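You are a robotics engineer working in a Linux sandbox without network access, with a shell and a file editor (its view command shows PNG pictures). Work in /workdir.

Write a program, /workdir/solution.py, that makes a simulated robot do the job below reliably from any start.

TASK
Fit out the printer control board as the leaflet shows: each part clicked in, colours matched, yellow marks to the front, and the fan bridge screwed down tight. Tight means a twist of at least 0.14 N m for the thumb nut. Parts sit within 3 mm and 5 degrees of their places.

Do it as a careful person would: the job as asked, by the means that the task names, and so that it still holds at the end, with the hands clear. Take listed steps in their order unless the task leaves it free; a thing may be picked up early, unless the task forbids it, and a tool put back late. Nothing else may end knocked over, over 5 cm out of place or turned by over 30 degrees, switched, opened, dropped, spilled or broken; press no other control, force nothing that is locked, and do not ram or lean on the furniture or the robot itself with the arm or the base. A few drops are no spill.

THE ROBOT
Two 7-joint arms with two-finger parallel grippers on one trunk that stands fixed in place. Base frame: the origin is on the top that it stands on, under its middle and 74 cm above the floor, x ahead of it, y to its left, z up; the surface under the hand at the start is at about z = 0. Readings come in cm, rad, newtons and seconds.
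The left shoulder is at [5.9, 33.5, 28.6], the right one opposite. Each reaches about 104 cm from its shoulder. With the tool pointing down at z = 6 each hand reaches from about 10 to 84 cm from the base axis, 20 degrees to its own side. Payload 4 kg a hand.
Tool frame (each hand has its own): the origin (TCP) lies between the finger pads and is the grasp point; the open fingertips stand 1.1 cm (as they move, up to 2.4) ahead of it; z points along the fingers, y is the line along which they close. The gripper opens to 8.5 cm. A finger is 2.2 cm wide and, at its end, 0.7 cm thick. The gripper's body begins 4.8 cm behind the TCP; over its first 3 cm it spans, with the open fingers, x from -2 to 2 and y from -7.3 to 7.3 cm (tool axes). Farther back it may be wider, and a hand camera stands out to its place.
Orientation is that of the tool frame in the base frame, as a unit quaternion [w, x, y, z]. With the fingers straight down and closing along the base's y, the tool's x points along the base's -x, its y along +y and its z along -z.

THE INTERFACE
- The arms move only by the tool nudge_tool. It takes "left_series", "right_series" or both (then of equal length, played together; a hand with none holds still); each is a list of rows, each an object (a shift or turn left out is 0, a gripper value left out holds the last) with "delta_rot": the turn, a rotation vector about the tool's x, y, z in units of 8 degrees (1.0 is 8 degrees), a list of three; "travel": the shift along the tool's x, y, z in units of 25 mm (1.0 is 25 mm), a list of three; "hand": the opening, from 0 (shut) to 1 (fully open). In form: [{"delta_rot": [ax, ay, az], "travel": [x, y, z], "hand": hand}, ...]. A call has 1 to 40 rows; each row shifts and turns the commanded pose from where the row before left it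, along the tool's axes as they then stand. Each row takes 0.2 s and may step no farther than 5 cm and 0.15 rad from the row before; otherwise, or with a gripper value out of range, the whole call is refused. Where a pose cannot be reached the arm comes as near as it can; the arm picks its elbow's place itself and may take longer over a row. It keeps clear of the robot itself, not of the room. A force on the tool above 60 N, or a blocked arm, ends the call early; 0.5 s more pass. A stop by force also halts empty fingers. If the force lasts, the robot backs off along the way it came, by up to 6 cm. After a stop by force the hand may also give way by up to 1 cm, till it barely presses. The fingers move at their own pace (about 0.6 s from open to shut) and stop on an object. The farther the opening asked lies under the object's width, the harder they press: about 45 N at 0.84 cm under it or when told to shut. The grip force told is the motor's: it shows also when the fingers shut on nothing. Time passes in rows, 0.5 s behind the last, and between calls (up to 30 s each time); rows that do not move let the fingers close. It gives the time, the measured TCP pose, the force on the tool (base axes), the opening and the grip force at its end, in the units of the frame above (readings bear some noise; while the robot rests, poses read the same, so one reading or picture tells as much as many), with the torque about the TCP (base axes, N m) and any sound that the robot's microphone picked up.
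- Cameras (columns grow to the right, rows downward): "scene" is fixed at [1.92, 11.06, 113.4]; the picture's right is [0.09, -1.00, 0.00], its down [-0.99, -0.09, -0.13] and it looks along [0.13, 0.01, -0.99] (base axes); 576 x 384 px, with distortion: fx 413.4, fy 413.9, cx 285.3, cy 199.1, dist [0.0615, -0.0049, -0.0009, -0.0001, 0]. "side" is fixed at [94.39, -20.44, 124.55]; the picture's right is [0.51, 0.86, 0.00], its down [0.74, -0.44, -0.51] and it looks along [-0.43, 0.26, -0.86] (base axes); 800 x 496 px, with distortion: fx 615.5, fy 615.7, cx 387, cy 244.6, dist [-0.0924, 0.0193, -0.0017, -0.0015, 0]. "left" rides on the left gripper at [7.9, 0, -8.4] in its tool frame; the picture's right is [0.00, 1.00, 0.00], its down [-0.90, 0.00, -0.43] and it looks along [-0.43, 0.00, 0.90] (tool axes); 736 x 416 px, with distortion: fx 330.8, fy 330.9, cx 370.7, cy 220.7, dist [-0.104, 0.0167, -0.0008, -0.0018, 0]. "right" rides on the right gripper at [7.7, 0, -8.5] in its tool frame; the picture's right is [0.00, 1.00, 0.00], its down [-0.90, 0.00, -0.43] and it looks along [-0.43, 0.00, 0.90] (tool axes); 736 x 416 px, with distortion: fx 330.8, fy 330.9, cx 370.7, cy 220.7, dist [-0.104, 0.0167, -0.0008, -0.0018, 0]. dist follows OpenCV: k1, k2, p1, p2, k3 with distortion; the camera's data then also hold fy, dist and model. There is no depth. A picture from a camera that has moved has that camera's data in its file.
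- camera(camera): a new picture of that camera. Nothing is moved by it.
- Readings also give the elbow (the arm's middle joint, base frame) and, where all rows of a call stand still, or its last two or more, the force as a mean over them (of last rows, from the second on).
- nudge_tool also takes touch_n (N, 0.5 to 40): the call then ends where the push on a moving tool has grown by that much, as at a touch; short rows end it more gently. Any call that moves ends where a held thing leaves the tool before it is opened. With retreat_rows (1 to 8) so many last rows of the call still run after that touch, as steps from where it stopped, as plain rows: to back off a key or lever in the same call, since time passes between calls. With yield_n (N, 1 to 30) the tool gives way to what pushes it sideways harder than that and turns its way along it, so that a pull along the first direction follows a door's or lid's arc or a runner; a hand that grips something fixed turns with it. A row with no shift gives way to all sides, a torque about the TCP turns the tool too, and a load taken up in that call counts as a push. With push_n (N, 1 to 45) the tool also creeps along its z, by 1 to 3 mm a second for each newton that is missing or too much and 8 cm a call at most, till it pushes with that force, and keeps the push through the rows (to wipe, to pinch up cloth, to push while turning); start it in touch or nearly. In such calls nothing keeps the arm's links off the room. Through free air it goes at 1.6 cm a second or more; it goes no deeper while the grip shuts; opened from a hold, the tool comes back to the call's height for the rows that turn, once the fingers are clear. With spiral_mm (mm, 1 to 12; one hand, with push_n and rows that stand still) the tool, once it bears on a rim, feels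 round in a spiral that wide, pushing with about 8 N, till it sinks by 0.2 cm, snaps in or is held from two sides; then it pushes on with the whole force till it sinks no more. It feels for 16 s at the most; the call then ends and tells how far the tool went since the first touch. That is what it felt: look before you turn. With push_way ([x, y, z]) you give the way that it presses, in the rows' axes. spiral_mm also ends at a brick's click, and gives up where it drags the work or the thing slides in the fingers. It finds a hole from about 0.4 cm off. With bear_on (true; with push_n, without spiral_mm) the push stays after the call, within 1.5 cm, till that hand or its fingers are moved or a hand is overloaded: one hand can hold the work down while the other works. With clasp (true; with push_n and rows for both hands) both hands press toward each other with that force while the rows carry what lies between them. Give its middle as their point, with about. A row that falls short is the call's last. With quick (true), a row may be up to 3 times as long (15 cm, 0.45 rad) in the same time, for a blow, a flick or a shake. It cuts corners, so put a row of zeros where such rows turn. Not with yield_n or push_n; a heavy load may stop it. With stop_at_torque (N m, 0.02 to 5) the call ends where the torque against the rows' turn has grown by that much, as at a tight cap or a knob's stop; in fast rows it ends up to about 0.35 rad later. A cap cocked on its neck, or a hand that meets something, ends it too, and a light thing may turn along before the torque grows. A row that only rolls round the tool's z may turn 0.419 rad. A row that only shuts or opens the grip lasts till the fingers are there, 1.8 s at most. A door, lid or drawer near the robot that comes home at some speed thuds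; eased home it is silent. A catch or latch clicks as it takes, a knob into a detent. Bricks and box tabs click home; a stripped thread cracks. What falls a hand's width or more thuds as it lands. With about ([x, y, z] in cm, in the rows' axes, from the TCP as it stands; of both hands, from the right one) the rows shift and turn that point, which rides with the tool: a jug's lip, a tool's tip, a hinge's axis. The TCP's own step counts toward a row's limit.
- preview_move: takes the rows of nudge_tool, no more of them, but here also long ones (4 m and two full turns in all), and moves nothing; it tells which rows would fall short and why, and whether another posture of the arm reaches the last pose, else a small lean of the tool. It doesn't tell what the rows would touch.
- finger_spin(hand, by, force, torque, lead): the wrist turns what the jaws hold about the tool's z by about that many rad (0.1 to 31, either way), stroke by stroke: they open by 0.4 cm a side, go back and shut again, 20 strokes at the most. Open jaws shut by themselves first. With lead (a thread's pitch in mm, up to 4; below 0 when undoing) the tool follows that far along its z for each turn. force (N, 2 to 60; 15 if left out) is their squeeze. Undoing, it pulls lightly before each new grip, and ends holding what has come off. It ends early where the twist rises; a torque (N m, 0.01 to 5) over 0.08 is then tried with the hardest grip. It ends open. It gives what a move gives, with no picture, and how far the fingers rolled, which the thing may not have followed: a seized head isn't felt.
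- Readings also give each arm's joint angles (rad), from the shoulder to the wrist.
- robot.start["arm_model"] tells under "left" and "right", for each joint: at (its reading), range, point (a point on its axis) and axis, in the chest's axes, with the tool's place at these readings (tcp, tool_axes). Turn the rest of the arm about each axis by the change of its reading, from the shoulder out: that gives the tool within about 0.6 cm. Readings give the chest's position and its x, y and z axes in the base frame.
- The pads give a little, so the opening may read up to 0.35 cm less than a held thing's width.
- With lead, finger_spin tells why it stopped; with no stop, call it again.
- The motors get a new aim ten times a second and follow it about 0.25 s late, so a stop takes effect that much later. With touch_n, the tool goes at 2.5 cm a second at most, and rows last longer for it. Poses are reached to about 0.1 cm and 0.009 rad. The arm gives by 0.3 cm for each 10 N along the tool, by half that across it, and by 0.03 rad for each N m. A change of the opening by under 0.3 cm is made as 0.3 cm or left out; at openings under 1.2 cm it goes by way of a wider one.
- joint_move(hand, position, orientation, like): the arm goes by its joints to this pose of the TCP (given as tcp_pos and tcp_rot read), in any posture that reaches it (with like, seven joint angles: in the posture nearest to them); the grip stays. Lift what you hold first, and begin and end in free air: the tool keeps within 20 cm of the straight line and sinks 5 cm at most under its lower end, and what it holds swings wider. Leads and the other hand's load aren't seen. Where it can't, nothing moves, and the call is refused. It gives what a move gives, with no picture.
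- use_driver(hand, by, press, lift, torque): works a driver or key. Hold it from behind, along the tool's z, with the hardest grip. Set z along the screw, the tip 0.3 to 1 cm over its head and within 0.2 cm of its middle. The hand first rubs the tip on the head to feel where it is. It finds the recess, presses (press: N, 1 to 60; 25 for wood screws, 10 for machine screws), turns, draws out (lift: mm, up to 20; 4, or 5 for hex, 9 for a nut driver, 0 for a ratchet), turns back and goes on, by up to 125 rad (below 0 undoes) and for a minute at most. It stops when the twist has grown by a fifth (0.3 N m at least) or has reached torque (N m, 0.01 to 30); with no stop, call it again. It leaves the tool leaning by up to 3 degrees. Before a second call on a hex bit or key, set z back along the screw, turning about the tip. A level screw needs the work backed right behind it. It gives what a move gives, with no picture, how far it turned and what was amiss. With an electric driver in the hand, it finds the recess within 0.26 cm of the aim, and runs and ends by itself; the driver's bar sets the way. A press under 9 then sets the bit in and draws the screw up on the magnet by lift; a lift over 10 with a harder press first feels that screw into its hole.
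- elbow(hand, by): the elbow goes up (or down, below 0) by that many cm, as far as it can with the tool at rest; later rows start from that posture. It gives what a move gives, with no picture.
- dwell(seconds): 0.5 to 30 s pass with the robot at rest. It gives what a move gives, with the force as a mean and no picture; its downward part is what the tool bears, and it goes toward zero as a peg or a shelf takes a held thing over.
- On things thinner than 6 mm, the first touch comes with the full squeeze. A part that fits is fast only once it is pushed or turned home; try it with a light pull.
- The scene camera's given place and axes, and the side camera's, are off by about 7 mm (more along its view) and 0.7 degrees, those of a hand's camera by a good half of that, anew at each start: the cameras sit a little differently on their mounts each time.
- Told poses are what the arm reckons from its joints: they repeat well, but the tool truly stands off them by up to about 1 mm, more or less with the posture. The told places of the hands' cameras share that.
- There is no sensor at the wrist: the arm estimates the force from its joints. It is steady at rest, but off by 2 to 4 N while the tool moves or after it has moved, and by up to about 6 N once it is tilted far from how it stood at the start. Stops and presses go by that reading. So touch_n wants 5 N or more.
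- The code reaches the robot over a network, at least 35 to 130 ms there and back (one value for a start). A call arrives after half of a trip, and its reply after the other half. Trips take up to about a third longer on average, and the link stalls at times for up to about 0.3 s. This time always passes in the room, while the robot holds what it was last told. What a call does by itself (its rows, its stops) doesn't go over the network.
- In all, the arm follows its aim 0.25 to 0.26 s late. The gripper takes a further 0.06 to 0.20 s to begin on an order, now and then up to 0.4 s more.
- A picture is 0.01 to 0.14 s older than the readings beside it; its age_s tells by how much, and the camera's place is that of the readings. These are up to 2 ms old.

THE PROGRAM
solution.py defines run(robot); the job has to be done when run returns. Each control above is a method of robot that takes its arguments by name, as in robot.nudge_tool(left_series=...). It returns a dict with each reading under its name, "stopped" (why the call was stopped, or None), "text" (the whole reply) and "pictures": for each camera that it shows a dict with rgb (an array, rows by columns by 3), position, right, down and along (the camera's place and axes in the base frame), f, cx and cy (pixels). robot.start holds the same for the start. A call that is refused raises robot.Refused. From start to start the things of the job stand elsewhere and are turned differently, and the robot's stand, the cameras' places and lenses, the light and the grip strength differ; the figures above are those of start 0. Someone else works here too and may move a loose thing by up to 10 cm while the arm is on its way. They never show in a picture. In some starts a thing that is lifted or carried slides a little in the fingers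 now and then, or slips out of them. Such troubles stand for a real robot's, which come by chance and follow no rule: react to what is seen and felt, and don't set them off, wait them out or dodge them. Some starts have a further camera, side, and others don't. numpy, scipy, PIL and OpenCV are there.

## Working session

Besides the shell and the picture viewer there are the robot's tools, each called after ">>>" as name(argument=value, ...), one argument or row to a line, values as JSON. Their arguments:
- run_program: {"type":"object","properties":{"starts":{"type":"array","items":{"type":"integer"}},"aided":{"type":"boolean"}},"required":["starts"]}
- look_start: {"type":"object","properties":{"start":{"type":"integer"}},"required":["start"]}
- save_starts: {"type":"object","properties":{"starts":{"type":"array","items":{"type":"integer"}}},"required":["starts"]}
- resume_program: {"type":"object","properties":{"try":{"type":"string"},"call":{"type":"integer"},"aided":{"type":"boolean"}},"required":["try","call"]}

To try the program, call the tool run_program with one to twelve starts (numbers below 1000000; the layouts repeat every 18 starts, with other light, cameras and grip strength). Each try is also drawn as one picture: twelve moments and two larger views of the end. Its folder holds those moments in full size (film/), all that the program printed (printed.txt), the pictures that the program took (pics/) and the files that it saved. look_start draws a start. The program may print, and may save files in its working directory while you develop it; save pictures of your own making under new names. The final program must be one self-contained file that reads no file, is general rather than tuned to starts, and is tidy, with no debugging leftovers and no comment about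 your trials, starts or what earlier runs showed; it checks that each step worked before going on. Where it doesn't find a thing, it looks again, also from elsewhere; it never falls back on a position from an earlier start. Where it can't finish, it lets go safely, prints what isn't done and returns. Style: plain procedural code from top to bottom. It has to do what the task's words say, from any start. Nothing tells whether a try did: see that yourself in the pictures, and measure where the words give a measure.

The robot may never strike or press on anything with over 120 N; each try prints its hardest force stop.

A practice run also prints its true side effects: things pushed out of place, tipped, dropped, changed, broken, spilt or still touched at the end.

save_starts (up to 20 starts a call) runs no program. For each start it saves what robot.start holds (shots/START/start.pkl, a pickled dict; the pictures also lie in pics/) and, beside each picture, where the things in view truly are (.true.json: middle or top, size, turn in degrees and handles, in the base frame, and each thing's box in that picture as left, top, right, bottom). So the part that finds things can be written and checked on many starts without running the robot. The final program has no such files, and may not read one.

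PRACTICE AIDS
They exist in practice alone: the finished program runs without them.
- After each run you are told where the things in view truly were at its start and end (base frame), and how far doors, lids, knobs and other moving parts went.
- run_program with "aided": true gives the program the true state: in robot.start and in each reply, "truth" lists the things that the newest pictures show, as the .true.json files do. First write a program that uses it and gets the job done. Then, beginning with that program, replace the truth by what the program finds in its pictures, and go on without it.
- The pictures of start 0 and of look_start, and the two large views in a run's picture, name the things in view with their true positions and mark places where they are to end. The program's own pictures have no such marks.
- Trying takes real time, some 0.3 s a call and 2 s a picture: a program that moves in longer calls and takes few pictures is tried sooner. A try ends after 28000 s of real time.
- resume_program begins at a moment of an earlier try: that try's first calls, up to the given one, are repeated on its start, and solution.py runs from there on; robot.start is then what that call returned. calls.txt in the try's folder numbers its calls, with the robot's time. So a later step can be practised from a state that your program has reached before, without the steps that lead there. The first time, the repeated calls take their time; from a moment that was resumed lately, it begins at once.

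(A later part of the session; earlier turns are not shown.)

```bash
cd /workdir/dev; cat src/20_paints.py src/21_models.py src/22_parts.py src/30_camera.py src/31_edges.py
```

```text
PAINT_NAMES = list(PAINTS) + ["vague", "open"]
WOOD, BLACK, PALE, PINS, VAGUE, OPEN = map(PAINT_NAMES.index, ("wood", "black", "pale", "pins", "vague", "open"))
PAINT_COLOURS = np.array([tones[2][:3] for tones in PAINTS.values()] + [(128, 128, 128)] * 2) / 255
LEVELS = 56


def hue_and_light(colours):
    red, green, blue = np.moveaxis(np.log(colours + 0.06), -1, 0)
    return np.stack([red - green, blue - green, (red + green + blue) / 3], -1).astype(np.float32)


def paint_table():
    """The likelihood of every colour under each paint."""
    levels = 1.5 * ((np.arange(LEVELS) + 0.5) / LEVELS) ** 2
    colours = hue_and_light(np.stack(np.meshgrid(levels, levels, levels, indexing="ij"), -1)).T.copy()
    table = []
    for tones in np.array(list(PAINTS.values())):
        stops = np.c_[hue_and_light(tones[:, :3] / 255), tones[:, 3:] / 100]
        stops = np.c_[stops, np.full(4, 0.06 + 0.05 * np.ptp(stops[:, 2]))].astype(np.float32)
        total = 0
        for tone in np.concatenate([np.linspace(a, b, 4) for a, b in zip(stops, stops[1:])]):
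            near = 1 / (1 + sum(((colours[k] - tone[k]) / tone[3 + k]) ** 2 for k in range(3)) / 5)
            total = total + (near * near) ** 2 / tone[3:].prod() / 12
        table.append(total.T)
    return np.stack(table + [np.mean(table, 0) + 1] * 2, -1).astype(np.float32)


PAINT_TABLE = paint_table()


def paint_odds(colours):
    index = (np.sqrt(np.clip(colours / 1.5, 0, 0.999)) * LEVELS).astype(int)
    return PAINT_TABLE[index[..., 0], index[..., 1], index[..., 2]]


def finger_tip(gap):
    """How far the fingertips stand ahead of the TCP."""
    return np.sqrt(5.75 ** 2 - (gap / 2 - 0.55) ** 2) - 3.32


def finger_shape(gap):
    tip, face = finger_tip(gap), gap / 2
    solids = [box("vague", 0, 0, -9, -4.8, 5, 9)]
    for side in (-1, 1):
        solids += [box("black", 0, side * (face + 0.06), tip - 3.75, tip, 2.2, 0.12),
                   box("grey", 0, side * (face + 0.41), tip - 3.75, tip, 2.2, 0.58),
                   box("vague", 0, side * (face + 1.0), tip - 4, tip - 0.6, 1.5, 0.6),
                   box("vague", 0, side * (face + 1.7), tip - 8, tip - 3.6, 3.6, 4.2)]
    return shape(solids)


BOARD_HEIGHT = 1.6
SOCKET_TOP = 0.82
STUD_TOP = 4.75
DRIVER_PLACES = {"purple": -5.7, "red": -1.9, "blue": 1.9, "white": 5.7}


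def board_shape():
    solids = [box("board", 0, 0, -0.16, 0, 21, 13), box("vague", 0, 0, -0.95, -0.16, 20, 12),
              box("grey", 0, 0, -BOARD_HEIGHT, -0.95, 23, 14.6), box("vague", 0, 0, -BOARD_HEIGHT, -0.952, 27.4, 2.4),
              box("yellow", -1.4, -5.95, 0, 0.004, 4.6, 0.8),
              box("vague", 3.4, -4.8, 0, 1.0, 2.3, 1.06), box("vague", 7.8, -4.8, 0, 1.002, 1.52, 0.8),
              box("orange", 7.8, -4.8, 0, 1.0, 1.78, 1.06)]
    for colour, x in DRIVER_PLACES.items():
        solids += [box("black", x + side * 0.64, 3.8, 0, SOCKET_TOP, 0.48, 2.27) for side in (-1, 1)]
        solids += [box("white" if colour == "white" else "vague", x, 1.9, 0, 0.004, 2.0, 1.1),
                   rod("black", x, 5.8, 0, 0.71, 0.55), rod("white", x, 5.8, 0.71, 0.72, 0.55)]
    for side in (-1, 1):
        solids += [box("black", -1.4 + side * 0.762, -2.2, 0, SOCKET_TOP, 0.49, 4.03),
                   box("black", 3.0 + side * 0.505, -0.8, 0, SOCKET_TOP, 0.56, 1.48),
                   box("black", -7.2, -2.6 + side * 1.8, 0, SOCKET_TOP, 2.0, 0.65),
                   box("vague", -9.2, -2.6 + side * 1.8, 0, 0.004, 2.0, 1.1),
                   rod("vague", side * 9.2, 3.8, 0, STUD_TOP, 0.5), rod("vague", side * 12.7, 0, -0.95, -0.65, 0.95)]
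    solids += [box("black", x, y, 0, 0.1, width, depth) for x, y, width, depth in (
        (-4.4, 0.2, 0.6, 0.5), (-4.4, -2.2, 0.8, 1.4), (6.2, 0.4, 1.0, 0.4), (7.8, -1.2, 1.2, 1.2))]
    return shape(solids)


def holder_shape():
    solids = [box("white", 0, 0, 0, 0.58, 19, 10)] + [rod("white", x, 2.6, 0.58, 1.8, 0.5) for x in (-7.15, -2.38)]
    for x, width, depth, height in ((-7.15, 2.2, 0.82, 1.25), (-2.38, 2.2, 0.82, 1.25),
                                    (2.4, 2.58, 1.36, 1.46), (7.12, 2.0, 1.36, 1.46)):
        solids += [box("white", x, -2.6, 0.58, height, width, depth),
                   box("grey", x, -2.6, 0.58, height + 0.003, width - 0.42, depth - 0.42)]
    return shape(solids)


BOARD, HOLDER = board_shape(), holder_shape()
TABLE = shape([box("wood", 0, 0, -5, 0, 900, 900)])
REST = shape([box("pale", 0, 0, 0, 0.4, 13, 1.1)] + [box("pale", x, 0, 0, 1.38, 1, 5.2) for x in (-7, 7)])
LEAFLET = shape([box("paper", 0, 0.2, 0, 29, 42, 0.4)])
LEAFLET_FOOT = shape([box("paper", 0, 9.65, 0, 0.5, 42, 19.3)] +
                     [box("paper", 0, 10.5 + 0.3 * z, z, z + 4, 34, 15 - 0.6 * z) for z in (0, 4, 8, 12)])
LEAFLET_LEAN = pose(turn(-29.4 * DEG * X), (0, 0, 0.6))


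def driver_shape(paint):
    solids = [box(paint, 0, 0, 0.25, 0.41, 1.52, 2.04), box(paint, 0, 0.25, 0.41, 1.7, 0.92, 1.2),
              box("yellow", 0, -0.84, 0.41, 0.43, 1.0, 0.3)]
    for x in (-0.635, 0.635):
        solids += [box("black", x, 0, 0, 0.25, 0.25, 2.04), box("pins", x, 0, -0.6, 0, 0.07, 1.85)]
    if paint == "white":
        solids.append(box("vague", 0, 0, 0.245, 0.25, 1.02, 1.9))
    return shape(solids)


def relay_shape():
    return shape([box("black", 0, 0, 0, 1.6, 1.58, 1.99), box("yellow", 0, -0.78, 1.6, 1.62, 1.4, 0.3),
                  box("vague", 0, 0.15, 1.6, 1.61, 1.3, 1.0)] +
                 [box("metal", x, 0, -0.63, 0, 0.06, 1.0) for x in (-0.505, 0.505)])


def processor_shape():
    solids = [box("navy", 0, 0, 0.25, 0.41, 1.8, 4.4), box("yellow", 0, -2.0, 0.41, 0.43, 1.2, 0.3)]
    for y, top, width, depth in ((0.6, 0.68, 1.18, 1.53), (1.92, 0.68, 0.7, 0.65)):
        solids += [box("navy", 0, y, 0.41, top - 0.01, width, depth), box("metal", 0, y, top - 0.01, top, width, depth)]
    for x in (-0.762, 0.762):
        solids += [box("black", x, 0, 0, 0.25, 0.25, 3.81), box("pins", x, 0, -0.62, 0, 0.07, 3.63),
                   box("vague", x, 0, 0.41, 0.45, 0.16, 3.7)]
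    return shape(solids)


def fuse_shape(paint):
    return shape([box(paint, 0, 0, 0, 1.12, 1.85, 0.38), box(paint, 0, 0, 1.12, 1.3, 1.91, 0.51)] +
                 [box("metal", x, 0, -0.64, 0, 0.5, 0.07) for x in (-0.46, 0.46)])


def terminal_shape(paint, width):
    return shape([box(paint, 0, 0, 0, 1.39, width, 1.4), box(paint, 0, 0, -0.81, 0, width - 0.18, 0.6),
                  box("yellow", 0, -0.52, 1.39, 1.41, width - 0.2, 0.27),
                  box("vague", 0, 0.1, 1.39, 1.4, width - 0.25, 0.35)])


def spacer_shape():
    return shape([rod("orange", 0, 0, 0, 3.4, 1.3), rod("hole", 0, 0, -0.003, 3.403, 0.65)])


def nut_shape():
    return shape([rod("brass", 0, 0, 0.4, 1.3, 2.15), rod("brass", 0, 0, 0, 0.4, 1.16),
                  rod("hole", 0, 0, -0.003, 1.303, 0.63)])


def bridge_shape():
    solids = [box("teal", 0, 0, 0, 0.4, 20.6, 4.4)]
    for side in (-1, 1):
        solids += [box("black", side * 3.8, 0, 0.4, 1.4, 4, 4), rod("white", side * 3.8, 0, 1.4, 1.41, 1.3),
                   rod("hole", side * 9.2, 0, -0.003, 0.403, 0.74)]
    return shape(solids)


# ---------------------------------------------------------------- pictures

def make_view(picture, mount):
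    """A picture with its camera's data. mount is the shared correction of that camera's place."""
    axes = np.stack([picture[k] for k in ("right", "down", "along")], 1)
    told = pose(Rotation.from_matrix(axes).as_matrix(), np.array(picture["position"], float))
    return Record(image=np.ascontiguousarray(picture["rgb"]), told=told, mount=mount, hiders=[],
                  focal=np.array([picture["f"], picture.get("fy", picture["f"])], float),
                  centre=np.array([picture["cx"], picture["cy"]], float),
                  lens=np.array(picture.get("dist", np.zeros(5)), float))


def table_gain(image, usual, tolerance):
    """Factors that bring the wood in a picture to its true colour; the usual ones if it shows too little wood."""
    tint = np.log((image[::3, ::3].reshape(-1, 3) + 0.5) * usual / PAINT_COLOURS[WOOD])
    wood = tint[(np.abs(tint - tint[:, 1:2]).max(1) < tolerance) & (tint[:, 1] > -0.7)]
    if len(wood) < 0.06 * len(tint):
        return usual.astype(np.float32)
    return (usual / np.exp(np.median(wood - wood[:, 1:2], 0) + np.percentile(wood[:, 1], 60))).astype(np.float32)


def camera_pose(view):
    return view.told @ twist(view.mount)


def project(view, points, camera=None):
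    """Pixels and depths of base-frame points."""
    camera = camera_pose(view) if camera is None else camera
    seen = (points - camera[:3, 3]) @ camera[:3, :3]
    depth = seen[..., 2]
    x, y = (np.clip(seen[..., k] / np.maximum(depth, 1e-3), -1.8, 1.8) for k in (0, 1))
    k1, k2, p1, p2, k3 = view.lens
    r2 = x * x + y * y
    gain = 1 + r2 * (k1 + r2 * (k2 + r2 * k3))
    bent = np.stack([x * gain + 2 * p1 * x * y + p2 * (r2 + 2 * x * x),
                     y * gain + 2 * p2 * x * y + p1 * (r2 + 2 * y * y)], -1)
    return bent * view.focal + view.centre, depth


def pixel_rays(view, pixels):
    matrix = np.array([[view.focal[0], 0, view.centre[0]], [0, view.focal[1], view.centre[1]], [0, 0, 1]])
    flat = cv2.undistortPoints(np.asarray(pixels, float).reshape(-1, 1, 2), matrix, view.lens)[:, 0]
    return unit(np.c_[flat, np.ones(len(flat))]) @ camera_pose(view)[:3, :3].T


def in_picture(view, pixel, depth, margin):
    size = np.array(view.image.shape[1::-1]) - 1
    return (depth > 1) & (pixel >= margin).all(-1) & (pixel <= size - margin).all(-1)


def sample(image, pixel):
    return cv2.remap(image, pixel.astype(np.float32), None, cv2.INTER_LINEAR,
                     borderMode=cv2.BORDER_REPLICATE).astype(np.float32)


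def edge_points(thing, eye, step):
    """Points on the outlines of the thing's solids as seen from an eye: solid, place in it, direction."""
    solids, places, directions = [], [], []
    for k, half in enumerate(thing.half):
        if thing.round[k]:
            angle = np.pi * cell_middles(np.pi * half[0], min(step, half[0]))
            ring = np.stack([np.cos(angle), np.sin(angle), 0 * angle], 1)
            lines = [(ring + side * Z, np.cross(Z, ring)) for side in (-1, 1)]
            across = unit(np.cross(Z, eye - thing.middle[k] + 1e-6 * X))
            lines += [(side * across + cell_middles(half[2], step)[:, None] * Z, Z) for side in (-1, 1)]
        else:
            lines = [(cell_middles(half[i], step)[:, None] * a + s * b + t * c, a)
                     for i, (a, b, c) in enumerate(((X, Y, Z), (Y, Z, X), (Z, X, Y))) if half[i] > 0.1
                     for s in (-1, 1) for t in (-1, 1)]
        for place, direction in lines:
            solids.append(np.full(len(place), k))
            places.append(place)
            directions.append(np.broadcast_to(direction, place.shape))
    return np.concatenate(solids), np.concatenate(places), np.concatenate(directions)


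def paint_along(thing, frame, eye, rays, hiders):
    """Range and paint that each ray meets first; hiders are (thing, pose) pairs, and OPEN is none."""
    reach, paint = np.full(len(rays), np.inf), np.full(len(rays), OPEN)
    own = np.zeros(len(rays), bool)
    for k, (other, other_frame) in enumerate([(thing, frame)] + list(hiders)):
        low, high = bounds(other)
        middle, radius = carry(other_frame, (low + high) / 2) - eye, np.linalg.norm(high - low) / 2
        near = np.flatnonzero(middle @ middle - np.maximum(rays @ middle, 0) ** 2 < radius ** 2)
        if len(near):
            far, solid = cast(other, carry(inverse(other_frame), eye), rays[near] @ other_frame[:3, :3])
            hit = far < reach[near]
            reach[near[hit]], paint[near[hit]], own[near[hit]] = far[hit], other.paint[solid[hit]], k == 0
    return reach, paint, own


def match_edges(view, thing, frame, search, step, hiders):
    """Pair points on the thing's colour edges with the nearest fitting edge in the picture."""
    camera = camera_pose(view)
    eye = camera[:3, 3]
    solid, place, direction = edge_points(thing, carry(inverse(frame), eye), step)
    local = thing.middle[solid] + thing.half[solid] * place
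    points = carry(frame, local)
    pixel, depth = project(view, points, camera)
    keep = in_picture(view, pixel, depth, search + 3)
    keep[keep] = paint_along(thing, frame, eye, unit(points[keep] - eye), hiders)[0] > \
        np.linalg.norm(points[keep] - eye, axis=1) - 0.04
    solid, place, local, points, pixel, depth = (a[keep] for a in (solid, place, local, points, pixel, depth))
    direction = direction[keep] @ frame[:3, :3].T
    sideways = unit(np.cross(points - eye, direction)) * depth[:, None] / view.focal[0]
    sides = [paint_along(thing, frame, eye, unit(points + by * sideways - eye), hiders)
             for by in (-2.0, -0.7, 0.7, 2.0)]
    before, after = sides[1][1], sides[2][1]
    bend = np.minimum(sides[0][0], 999) + np.minimum(sides[3][0], 999) - 2 * np.linalg.norm(points - eye, axis=1)
    crease = sides[1][2] & sides[2][2] & (np.abs(bend) > 2 * depth / view.focal[0])
    keep = ((before != after) | crease) & (sides[0][1] == before) & (sides[3][1] == after)
    keep &= (sides[1][2] | (before == OPEN)) & (sides[2][2] | (after == OPEN)) | \
        (sides[1][2] & (sides[2][0] > sides[1][0])) | (sides[2][2] & (sides[1][0] > sides[2][0]))
    keep &= ~np.isin(before, (PINS, VAGUE)) & ~np.isin(after, (PINS, VAGUE))
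    if not keep.any():
        return None
    solid, place, local, points, pixel, direction, sideways, before, after = (
        a[keep] for a in (solid, place, local, points, pixel, direction, sideways, before, after))
    along = unit(project(view, points + 0.01 * direction, camera)[0] - pixel)
    normal = np.stack([-along[:, 1], along[:, 0]], 1)
    normal *= np.sign(((project(view, points + sideways, camera)[0] - pixel) * normal).sum(1))[:, None]
    offsets = np.arange(-search - 2, search + 2.1, 0.5)
    line = pixel[:, None] + offsets[:, None] * normal[:, None]
    profile = sum(sample(view.image, line + by * along[:, None]) for by in (-1, 0, 1)) * view.gain / 3
    first = np.where((before == OPEN)[:, None], profile[:, :3].mean(1), PAINT_COLOURS[before])
    second = np.where((after == OPEN)[:, None], profile[:, -3:].mean(1), PAINT_COLOURS[after])
    crease = before == after
    profile = profile ** 2 / (profile.max(1, keepdims=True) + profile.min(1, keepdims=True) + 0.01)
    rise = ((profile[:, 4:] - profile[:, :-4]) * unit(second - first * ~crease[:, None])[:, None]).sum(2)
    rise[crease] = np.abs(rise[crease])
    offsets = offsets[2:-2]
    peaks = (rise[:, 1:-1] >= rise[:, :-2]) & (rise[:, 1:-1] > rise[:, 2:])
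    best = (np.where(peaks, rise[:, 1:-1], 0) * np.exp(-0.5 * (offsets[1:-1] / search) ** 2)).argmax(1) + 1
    row = np.arange(len(best))
    left, top, right = rise[row, best - 1], rise[row, best], rise[row, best + 1]
    found = offsets[best] + 0.25 * (left - right) / np.minimum(left - 2 * top + right, -1e-6)
    weight = np.where(peaks[row, best - 1], np.clip((top - 0.02) / 0.12, 0, 1), 0)
    return Record(view=view, solid=solid, place=place, local=local, normal=normal, weight=weight, crease=crease,
                  target=(pixel * normal).sum(1) + np.clip(found, -search - 1, search + 1))


def edge_errors(match, frame, camera):
    return (project(match.view, carry(frame, match.local), camera)[0] * match.normal).sum(1) - match.target


def solve(errors, weight, start, spread, scale, mean=0.0):
    """Robust least squares for pixel errors, with a normal prior of the given spread on each unknown."""
    value = np.array(start, float)
    base = errors(value)
    slope = np.stack([(errors(value + 1e-4 * e) - base) / 1e-4 for e in np.eye(len(value))], 1)
    change = np.zeros(len(value))
    for soft in (3 * scale, 2 * scale, scale, scale, scale):
        trust = weight / (1 + ((base + slope @ change) / soft) ** 2) ** 2
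        change = -np.linalg.solve(slope.T @ (trust[:, None] * slope) + np.diag(1 / np.square(spread)),
                                  slope.T @ (trust * base) + (value - mean) / np.square(spread))
    return value + change


def fit_edges(thing, frame, views, searches, step, spread=(0.5, 0.5, 0.5, 0.2, 0.2, 0.2), axes=None, known=()):
    """Refine a pose till the thing's edges lie on those in the views. Gives it with the last matches.

    The spread tells how far it may shift along and turn about the axes, its own if none are given."""
    hinge = pose(frame[:3, :3] if axes is None else axes, carry(frame, np.mean(bounds(thing), 0)))
    rest, change, matches = inverse(hinge) @ frame, np.zeros(6), []
    for search in searches:
        matches = [m for m in (match_edges(v, thing, frame, search, step, v.hiders + list(known)) for v in views) if m]
        if not matches:
            break
        cameras = [camera_pose(m.view) for m in matches]
        change = solve(lambda six: np.concatenate([edge_errors(m, hinge @ twist(six) @ rest, c)
                                                   for m, c in zip(matches, cameras)]),
                       np.concatenate([m.weight for m in matches]), change, np.array(spread), 0.3 * search + 0.2)
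        frame = hinge @ twist(change) @ rest
    return frame, matches


def edge_agreement(matches, frame, doubt=1):
    """The share of the expected edge points that have a clear edge within a pixel; doubt counts as so many more."""
    if not matches:
        return 0.0
    agree = np.concatenate([(m.weight * (np.abs(edge_errors(m, frame, camera_pose(m.view))) < 1))[~m.crease]
                            for m in matches])
    return float(agree.sum() / (len(agree) + doubt))
```

```bash
cd /workdir/dev; cat src/32_regions.py src/33_find.py src/34_locate.py
```

```text
def directions_index(ways):
    """The cell of a 24 x 12 grid on the sphere that each direction falls into."""
    around = (np.arctan2(ways[..., 1], ways[..., 0]) / (2 * np.pi) % 1 * 24).astype(int) % 24
    return around * 12 + (np.arccos(np.clip(ways[..., 2], -1, 1)) / np.pi * 11.999).astype(int)


def surface_of(thing):
    """Points over the thing's surface, their paints, and the area that each shows in each direction."""
    if "surface" in thing.cache:
        return thing.cache["surface"]
    low, high = bounds(thing)
    step = np.sqrt(((high - low) * np.roll(high - low, 1)).sum() / 200)
    points, normals, areas, paints = [], [], [], []
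    for paint, middle, half, is_round in zip(thing.paint, thing.middle, thing.half, thing.round):
        for axis in (2,) if is_round else range(3):
            first, second = np.eye(3)[[axis - 1, axis - 2]] * half
            grid = np.array(list(itertools.product(cell_middles(first.max(), step), cell_middles(second.max(), step))))
            area = 4 * first.max() * second.max() / len(grid)
            grid = grid[np.linalg.norm(grid, axis=1) < (1 if is_round else 2)]
            for normal in np.eye(3)[axis] * [[-1], [1]]:
                points.append(middle + normal * half + grid @ np.array([first, second]))
                normals.append(np.tile(normal, (len(grid), 1)))
                areas.append(np.full(len(grid), area))
        if is_round:
            grid = np.array(list(itertools.product(cell_middles(np.pi * half[0], step), cell_middles(half[2], step))))
            normals.append(np.c_[np.cos(np.pi * grid[:, 0]), np.sin(np.pi * grid[:, 0]), np.zeros(len(grid))])
            points.append(middle + (normals[-1] + grid[:, 1:] * Z) * half)
            areas.append(np.full(len(grid), 4 * np.pi * half[0] * half[2] / len(grid)))
        paints += [paint] * (sum(map(len, points)) - len(paints))
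    points, normals, areas, paints = (*map(np.concatenate, (points, normals, areas)), np.array(paints))
    outer = (distance_to(thing, points + 0.002 * normals) > 0) & (paints != VAGUE) & (areas > 0.1 * step ** 2)
    points, normals, areas, paints = points[outer], normals[outer], areas[outer], paints[outer]
    shown = []
    for around, down in itertools.product((np.arange(24) + 0.5) * np.pi / 12, (np.arange(12) + 0.5) * np.pi / 12):
        way = np.array([np.cos(around) * np.sin(down), np.sin(around) * np.sin(down), np.cos(down)])
        free = cast(thing, points + 0.002 * normals, np.tile(way, (len(points), 1)))[1] < 0
        shown.append(free * areas * np.maximum(normals @ way, 0))
    thing.cache["surface"] = points.astype(np.float32), paints, np.array(shown, np.float32)
    return thing.cache["surface"]


def evidence(view, centre, radius, known):
    """A close-up of the view around a point, telling for each paint how much better than the known
    things it explains each pixel, and how far off those things are."""
    eye = camera_pose(view)[:3, 3]
    distance, way = np.linalg.norm(centre - eye), unit(centre - eye)
    across = unit(np.cross(camera_pose(view)[:3, 1], way))
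    axes = np.stack([across, np.cross(way, across), way], 1)
    span = radius / np.sqrt(max(distance ** 2 - radius ** 2, 0.3 * distance ** 2))
    size = int(np.clip(2 * span * view.focal[0], 24, 110))
    line = span * cell_middles(size / 2, 1)
    rays = unit(np.stack([*np.meshgrid(line, line), np.ones((size, size))], -1)) @ axes.T
    pixel, depth = project(view, eye + distance * rays)
    reach, paint, _ = paint_along(TABLE, pose(), eye, rays.reshape(-1, 3), view.hiders + known)
    reach = np.where(in_picture(view, pixel, depth, 1).ravel(), reach * (rays @ way).ravel(), 0)
    gain = cv2.GaussianBlur(gain_over(view, pixel, paint).reshape(size, size, -1), (0, 0), 0.7).reshape(size * size, -1)
    return Record(camera=inverse(pose(axes, eye)), size=size, focal=size / 2 / span, gain=gain,
                  distance=np.float32(distance), reach=reach.astype(np.float32), weight=min(1.0, 22 / distance) ** 2,
                  share=(reach.reshape(size, size)[size // 3:-size // 3, size // 3:-size // 3] > distance - radius).mean())


def region_score(thing, frames, closeups):
    """For each pose, the evidence over the area that the thing would show, and that area."""
    points, paints, shown = surface_of(thing)
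    total, area = np.zeros(len(frames)), np.zeros(len(frames))
    middle = np.mean(bounds(thing), 0)
    for closeup in closeups:
        seen = (closeup.camera @ frames).astype(np.float32)
        x, y, depth = (seen[:, k, :3] @ points.T + seen[:, k, 3:] for k in range(3))
        column, row = (np.clip(v * closeup.focal / np.maximum(depth, 1) + closeup.size / 2, 0, closeup.size - 1)
                       .astype(np.int32) for v in (x, y))
        index = row * closeup.size + column
        weight = shown[directions_index(unit(inverse(seen)[:, :3, 3] - middle))] * (closeup.reach[index] > depth - 0.3)
        weight *= (closeup.distance / np.maximum(depth, 1)) ** 2
        total += closeup.weight * (weight * closeup.gain[index, paints]).sum(1)
        area += closeup.weight * weight.sum(1)
    return total, area


def climb(score, frames, pivot, spread, keep, rounds=9, tries=14):
    """Improve many poses by ever smaller random shifts and turns (base axes), dropping the weaker ones."""
    random = np.random.default_rng(2)
    values = score(frames)
    counts = np.geomspace(len(frames), min(keep, len(frames)), rounds).round().astype(int)
    for count, scale in zip(counts, np.geomspace(1, 0.15, rounds)):
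        best = np.argsort(-values)[:count]
        frames, values = frames[best], values[best]
        steps = random.normal(size=(count, tries * max(1, 12 // count), 6)) * np.array(spread) * scale
        steps[:, ::2, 3:] *= 0.3
        rots = turn(steps[..., 3:]) @ frames[:, None, :3, :3]
        moved = pose(rots, carry(frames, pivot[None]) + steps[..., :3] - rots @ pivot)
        scores = score(moved.reshape(-1, 4, 4)).reshape(count, -1)
        better = scores.max(1) > values
        frames[better], values[better] = moved[np.arange(count), scores.argmax(1)][better], scores.max(1)[better]
    order = np.argsort(-values)
    return frames[order], values[order]


# ---------------------------------------------------------------- finding things

GRID_STEP = 0.5
GRID = np.stack(np.meshgrid(np.arange(-10, 70, GRID_STEP), np.arange(-68, 86, GRID_STEP), [0.8]), -1)[:, :, 0]
FLAT = np.array([1, 1, 0, 0, 0, 1])


def gain_over(view, pixel, paint):
    """How much better each paint explains the pixels than the paints that are expected there."""
    odds = paint_odds(sample(view.image, pixel) * view.gain).reshape(len(paint), -1)
    expected = 0.8 * odds[np.arange(len(odds)), paint] + 0.2 * odds[:, VAGUE]
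    return np.clip(np.log(0.95 * odds + 0.05 * odds[:, VAGUE:VAGUE + 1]) - np.log(expected)[:, None], -3, 3)


def table_map(views, known):
    """The mean evidence for each paint over a grid just above the table.

    Pale wood hardly differs from the table in colour, so its evidence is that of a light ridge."""
    total, count = 0, 0.7
    for view in views:
        eye = camera_pose(view)[:3, 3]
        pixel, depth = project(view, GRID)
        seen = in_picture(view, pixel, depth, 1).ravel()
        away = (GRID - eye).reshape(-1, 3)
        reach, paint = np.zeros(len(away)), np.full(len(away), VAGUE)
        reach[seen], paint[seen], _ = paint_along(TABLE, pose(), eye, unit(away[seen]), view.hiders + known)
        weight = ((reach > np.linalg.norm(away, axis=1) - 2) * unit(away)[:, 2] ** 2).astype(np.float32)
        gain = np.maximum(gain_over(view, pixel, paint), -1)
        light = np.log(sample(view.image, pixel).sum(2) + 20)
        wooden = cv2.erode(((gain[:, VAGUE] < 0.5) & (paint == WOOD)).reshape(light.shape) * 1.0, np.ones((5, 5)))
        gain[:, PALE] = (wooden * np.clip(20 * (light - cv2.GaussianBlur(light, (0, 0), 1.6)), -2, 2)).ravel()
        total, count = total + weight[:, None] * gain, count + weight[:, None]
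    return (total / count).reshape(GRID.shape[:2] + (-1,))


def table_outline(evidence_map):
    """Half the length and width of the table's top, and its pose."""
    wood = cv2.erode((evidence_map[..., VAGUE] < -0.3).astype(np.uint8), np.ones((3, 3)))
    outline = max(cv2.findContours(wood, cv2.RETR_EXTERNAL, cv2.CHAIN_APPROX_SIMPLE)[0], key=cv2.contourArea)
    middle, size, angle = cv2.minAreaRect((GRID[0, 0, :2] + GRID_STEP * outline).astype(np.float32))
    return np.array(size) / 2, pose(turn(angle * DEG * Z), (*middle, 0))


def within_table(table, points):
    """How far points lie within the table's edges."""
    half, frame = table
    return (half - np.abs(carry(inverse(frame), points)[..., :2])).min(-1)


def beyond_table(table):
    """A flat border that stands for whatever is seen past the table's edges."""
    (x, y), frame = table
    return shape([box("vague", side * (x + 49), 0, -1, 0.01, 100, 2 * y + 200) for side in (-1, 1)] +
                 [box("vague", 0, side * (y + 49), -1, 0.012, 2 * x, 100) for side in (-1, 1)]), frame


def tops_of(level, apart, count):
    """The cells of the highest local maxima of a map."""
    window = np.ones((2 * int(apart / GRID_STEP) + 1,) * 2)
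    rows, columns = np.nonzero((level == cv2.dilate(level, window)) & (level > 0.1))
    return sorted(zip(rows, columns), key=lambda cell: -level[cell])[:count]


def stamp(level, thing, paint, angles, count):
    """The level poses in which the thing's paint, seen from above, best matches a map."""
    size = int(np.linalg.norm(np.abs(bounds(thing)).max(0)[:2]) / GRID_STEP) + 4
    line = np.arange(-size, size + 1) * GRID_STEP
    above = np.stack(np.meshgrid(line, line, [50.0]), -1).reshape(-1, 3)
    scores = []
    for angle in angles:
        solid = cast(thing, above @ turn(angle * Z), np.tile(-Z, (len(above), 1)))[1].reshape(len(line), -1)
        around = cv2.dilate((solid >= 0) * 1.0, np.ones((5, 5))) * (solid < 0)
        kernel = (solid >= 0) * (thing.paint[solid] == PAINT_NAMES.index(paint)) - 0.7 * around
        scores.append(cv2.filter2D(level.astype(np.float32), -1, kernel, borderType=cv2.BORDER_CONSTANT))
    scores = np.array(scores)
    return [pose(turn(angles[scores[:, row, column].argmax()] * Z), GRID[row, column] * [1, 1, 0])
            for row, column in tops_of(scores.max(0), 6, count)]


def layer(evidence_map, *paints):
    return evidence_map[..., [PAINT_NAMES.index(p) for p in paints]].max(2).astype(np.float32)


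def best_views(views, point, known, count):
    """The views that show a point best."""
    worth = []
    for view in views:
        eye = camera_pose(view)[:3, 3]
        points = point + np.array([[0, 0, 0], [1, 1, 0], [1, -1, 0], [-1, 1, 0], [-1, -1, 0]]) * 0.8
        reach = paint_along(TABLE, pose(), eye, unit(points - eye), view.hiders + known)[0]
        distance = np.linalg.norm(point - eye)
        worth.append((in_picture(view, *project(view, points), 4) & (reach > distance - 3.5)).mean() ** 2 / distance)
    return [views[k] for k in np.argsort(worth)[::-1][:count] if worth[k] > 0.1 * max(worth)]


def yaws(count, full=2 * np.pi):
    return turn(np.arange(count)[:, None] * full / count * Z)


def scorer(thing, views, centre, radius, known):
    closeups = [evidence(view, centre, radius, known) for view in views]
    return lambda frames: region_score(thing, frames, closeups)[0]


def match_board(view, frame, slack):
    """The board's edges matched in one view, whose camera may be off by the slack; None if they don't fit."""
    score = scorer(BOARD, [view], frame[:3, 3], 16, [])
    frame = climb(score, frame[None].copy(), np.zeros(3), FLAT * slack * [1, 1, 0, 0, 0, 0.03], 1, 6, 5)[0][0]
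    frame, matches = fit_edges(BOARD, frame, [view], (5, 4, 3, 2), 0.3, (1, 1, 1, 0.02, 0.02, 0.05))
    if matches and len(matches[0].weight) > 150 and edge_agreement(matches, frame) > 0.35:
        return matches[0]
    return None


def match_fingers(view):
    """The fingers' edges matched in a view, from the best of several first guesses."""
    fingers, bare = view.hiders[0][0], Record(**{**vars(view), "hiders": []})
    score = scorer(fingers, [bare], view.tool[:3, 3], 8, [])
    frame = climb(score, view.tool[None].copy(), np.zeros(3), [0.4, 0.4, 0.4, 0, 0, 0], 1, 6, 5)[0][0]
    ray = unit(frame[:3, 3] - view.told[:3, 3])
    fits = [fit_edges(fingers, pose(at=by * ray) @ frame, [bare], (9, 6, 4, 3, 2), 0.15, (1, 1, 1, 0.01, 0.01, 0.01))
            for by in (-0.4, 0.4, 1.2)]
    frame, matches = max(fits, key=lambda fit: edge_agreement(fit[1], fit[0]))
    return matches[0] if edge_agreement(matches, frame) > 0.4 else None


def calibrate(hands, views, board):
    """Correct the hand cameras' mounts from the fingers and the board; gives the board's pose."""
    showing = [v for v in views if in_picture(v, *project(v, board[:3, 3]), 0)]
    on_board = [m for m in (match_board(v, board, 0.7) for v in showing) if m]
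    on_fingers = [m for m in map(match_fingers, views[::2]) if m]
    names = [hand.name for hand in hands]

    def errors(value):
        frame = board @ twist(value[12:])
        return np.concatenate([
            edge_errors(m, frame if k < len(on_board) else m.view.tool,
                        m.view.told @ twist(value[6 * names.index(m.view.hand):][:6]))
            for k, m in enumerate(on_board + on_fingers)])

    value = np.r_[hands[0].mount, hands[1].mount, np.zeros(6)]
    spread = np.r_[np.tile([0.5, 0.5, 0.5, 0.01, 0.01, 0.01], 2), 2, 2, 0.004, 1e-5, 1e-5, 0.1]
    weight = 0.2 * np.concatenate([m.weight for m in on_board + on_fingers])
    for scale in (10, 3, 1.2):
        value = solve(errors, weight, value, spread, scale)
    hands[0].mount[:], hands[1].mount[:] = value[:6], value[6:12]
    log("calibrate", len(on_board), len(showing), len(on_fingers), value, [round(float(np.median(np.abs(edge_errors(m, board @ twist(value[12:]), camera_pose(m.view))))), 1) for m in on_board], [round(float(np.median(np.abs(edge_errors(m, m.view.tool, camera_pose(m.view))))), 1) for m in on_fingers])  #DBG
    return board @ twist(value[12:])


def middle_of(thing):
    return np.mean(bounds(thing), 0)


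def turn_onto(a, b):
    """The least turn that takes one direction onto another."""
    axis = np.cross(a, b)
    if np.linalg.norm(axis) < 1e-6:
        axis = 1e-9 * np.cross(a, np.eye(3)[np.abs(a).argmin()])
    return turn(unit(axis) * np.arccos(np.clip(a @ b, -1, 1)))


def resting_ways(thing):
    """The directions in the thing's frame that may point down when it rests on a level top."""
    if "ways" not in thing.cache:
        hull = ConvexHull(corners_of(thing))
        ways = []
        for normal in hull.equations[:, :3]:
            face = hull.simplices[hull.equations[:, :3] @ normal > 0.9999]
            plane = turn_onto(normal, Z)[:2].T
            outline = cv2.convexHull((hull.points[face.ravel()] @ plane).astype(np.float32))
            if cv2.pointPolygonTest(outline, tuple(middle_of(thing) @ plane), True) > 0.02 and \
                    all(normal @ way < 0.999 for way in ways):
                ways.append(normal)
        thing.cache["ways"] = np.array(ways)
    return thing.cache["ways"]


def corners_of(thing):
    square = np.array(list(itertools.product((-1, 1), repeat=3)))
    circle = np.array([(np.cos(a), np.sin(a), z) for a in np.arange(24) * np.pi / 12 for z in (-1, 1)])
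    return np.concatenate([middle + half * (circle if is_round else square)
                           for middle, half, is_round in zip(thing.middle, thing.half, thing.round)
                           if half[2] > 0.03])


def distinct(thing, frames, count):
    """The first few of the poses that differ from each other."""
    kept = []
    for frame in frames:
        if len(kept) < count and not any(is_like(thing, frame, other, 0.5, 0.45) for other in kept):
            kept.append(frame)
    return kept


def is_like(thing, a, b, distance, angle):
    """Whether two poses put a thing in the same place, a ring's turn about its axis aside."""
    along = abs(a[:3, 2] @ b[:3, 2]) if is_reversible(thing) else a[:3, 2] @ b[:3, 2]
    apart = np.arccos(np.clip(along, -1, 1)) if is_ring(thing) else angle_between(a[:3, :3], b[:3, :3])
    return apart < angle and np.linalg.norm(carry(a, middle_of(thing)) - carry(b, middle_of(thing))) < distance


def search_part(thing, views, centre, slack, known):
    """A few likely poses of a small thing near a point, by its colours alone, with their scores."""
    middle = middle_of(thing)
    radius = np.linalg.norm(bounds(thing)[1] - middle)
    closeups = [evidence(view, centre, radius + 1.5 * slack + 0.5, known) for view in views]
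    corners = corners_of(thing).astype(np.float32)

    def score(frames):
        sunk = np.maximum(-(frames[:, 2, :3].astype(np.float32) @ corners.T).min(1) - frames[:, 2, 3] - 0.1, 0)
        return region_score(thing, frames, closeups)[0] - 10 * sunk ** 2 * len(views)

    downs = np.array([-Z, Z, X, unit(X - Z)]) if is_ring(thing) else np.r_[np.eye(3), -np.eye(3)]
    rots = (yaws(14)[:, None] @ np.array([turn_onto(down, -Z) for down in downs])).reshape(-1, 3, 3)
    frames, values = climb(score, pose(rots, centre - rots @ middle), middle,
                           [0.6 * slack, 0.6 * slack, 0.4, 0.3, 0.3, 0.3], 8, 9, 10)
    return distinct(thing, frames[values > values[0] - 0.2 * abs(values[0]) - 0.1], 3), closeups


def settled(thing, frame, known):
    """The pose close by in which the thing rests on the level top under it, or None."""
    ways, middle = resting_ways(thing) @ frame[:3, :3].T, middle_of(thing)
    rot = turn_onto(ways[ways[:, 2].argmin()], -Z) @ frame[:3, :3]
    level = pose(rot, carry(frame, middle) - rot @ middle)
    above = carry(frame, middle) + 0.5 * Z
    top = above[2] - paint_along(TABLE, pose(), above, -Z[None], known)[0][0]
    drop = carry(level, corners_of(thing))[:, 2].min() - top
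    return shift(z=-drop) @ level if abs(drop) < 0.6 else None


def judge(thing, frame, matches, closeups):
    """How well a pose fits: its colours, for each unit of the area that the thing usually shows, and its edges."""
    usual = surface_of(thing)[2].sum(1).mean() * sum(c.weight * c.share for c in closeups)
    colours, edges = region_score(thing, frame[None], closeups)[0][0] / (usual + 1e-6), edge_agreement(matches, frame)
    return Record(frame=frame, matches=matches, colours=colours, edges=edges, value=colours + 1.5 * edges,
                  amount=colours * surface_of(thing)[2].sum(1).mean())


def edge_step(thing):
    return np.linalg.norm(np.subtract(*bounds(thing))) / 45 + 0.04


def room_around(thing, frame, known, table):
    points = carry(frame, hull_points(thing))
    return room_clearance(known, points[None], np.zeros(len(points)), table)[0]


def polish(thing, frame, views, closeups, known):
    """The better of the free and the resting fit from a pose; a thing only stays askew where it leans on another."""
    step = edge_step(thing)
    free = judge(thing, *fit_edges(thing, frame, views, (4, 2, 2), step, known=known), closeups)
    level = settled(thing, free.frame, known)
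    if level is None:
        return free
    resting = judge(thing, *fit_edges(thing, level, views, (4, 2, 2), step, FLAT * 0.5 + 1e-5, np.eye(3), known), closeups)
    resting.value += 0.2 if room_around(thing, free.frame, known, False) < 0.3 else 0.8
    return max(free, resting, key=lambda fit: fit.value)


def half_turned(frame):
    return frame @ pose(turn(np.pi * Z))


def look_alikes(thing, frame):
    """The poses that are most easily taken for the given one: it is turned over about the middle of its body."""
    if is_ring(thing):
        return [frame @ pose(turn(np.pi * X), 2 * middle_of(thing))]
    body = thing.paint == thing.paint[0]
    centre = ((thing.middle - thing.half)[body].min(0) + (thing.middle + thing.half)[body].max(0)) / 2
    return [frame @ pose(rot, centre - rot @ centre) for rot in turn(np.pi * np.eye(3))]


def locate_part(thing, views, centre, slack, known, earlier):
    """The best fit of a small thing near a point, where it had an earlier pose."""
    guesses, closeups = search_part(thing, views, centre, slack, known)
    fits = [polish(thing, guess, views, closeups, known) for guess in guesses + [earlier]]
    best = max(fits, key=lambda fit: fit.value)
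    fits += [polish(thing, guess, views, closeups, known) for guess in look_alikes(thing, best.frame)]
    return max(fits, key=lambda fit: fit.value)
```

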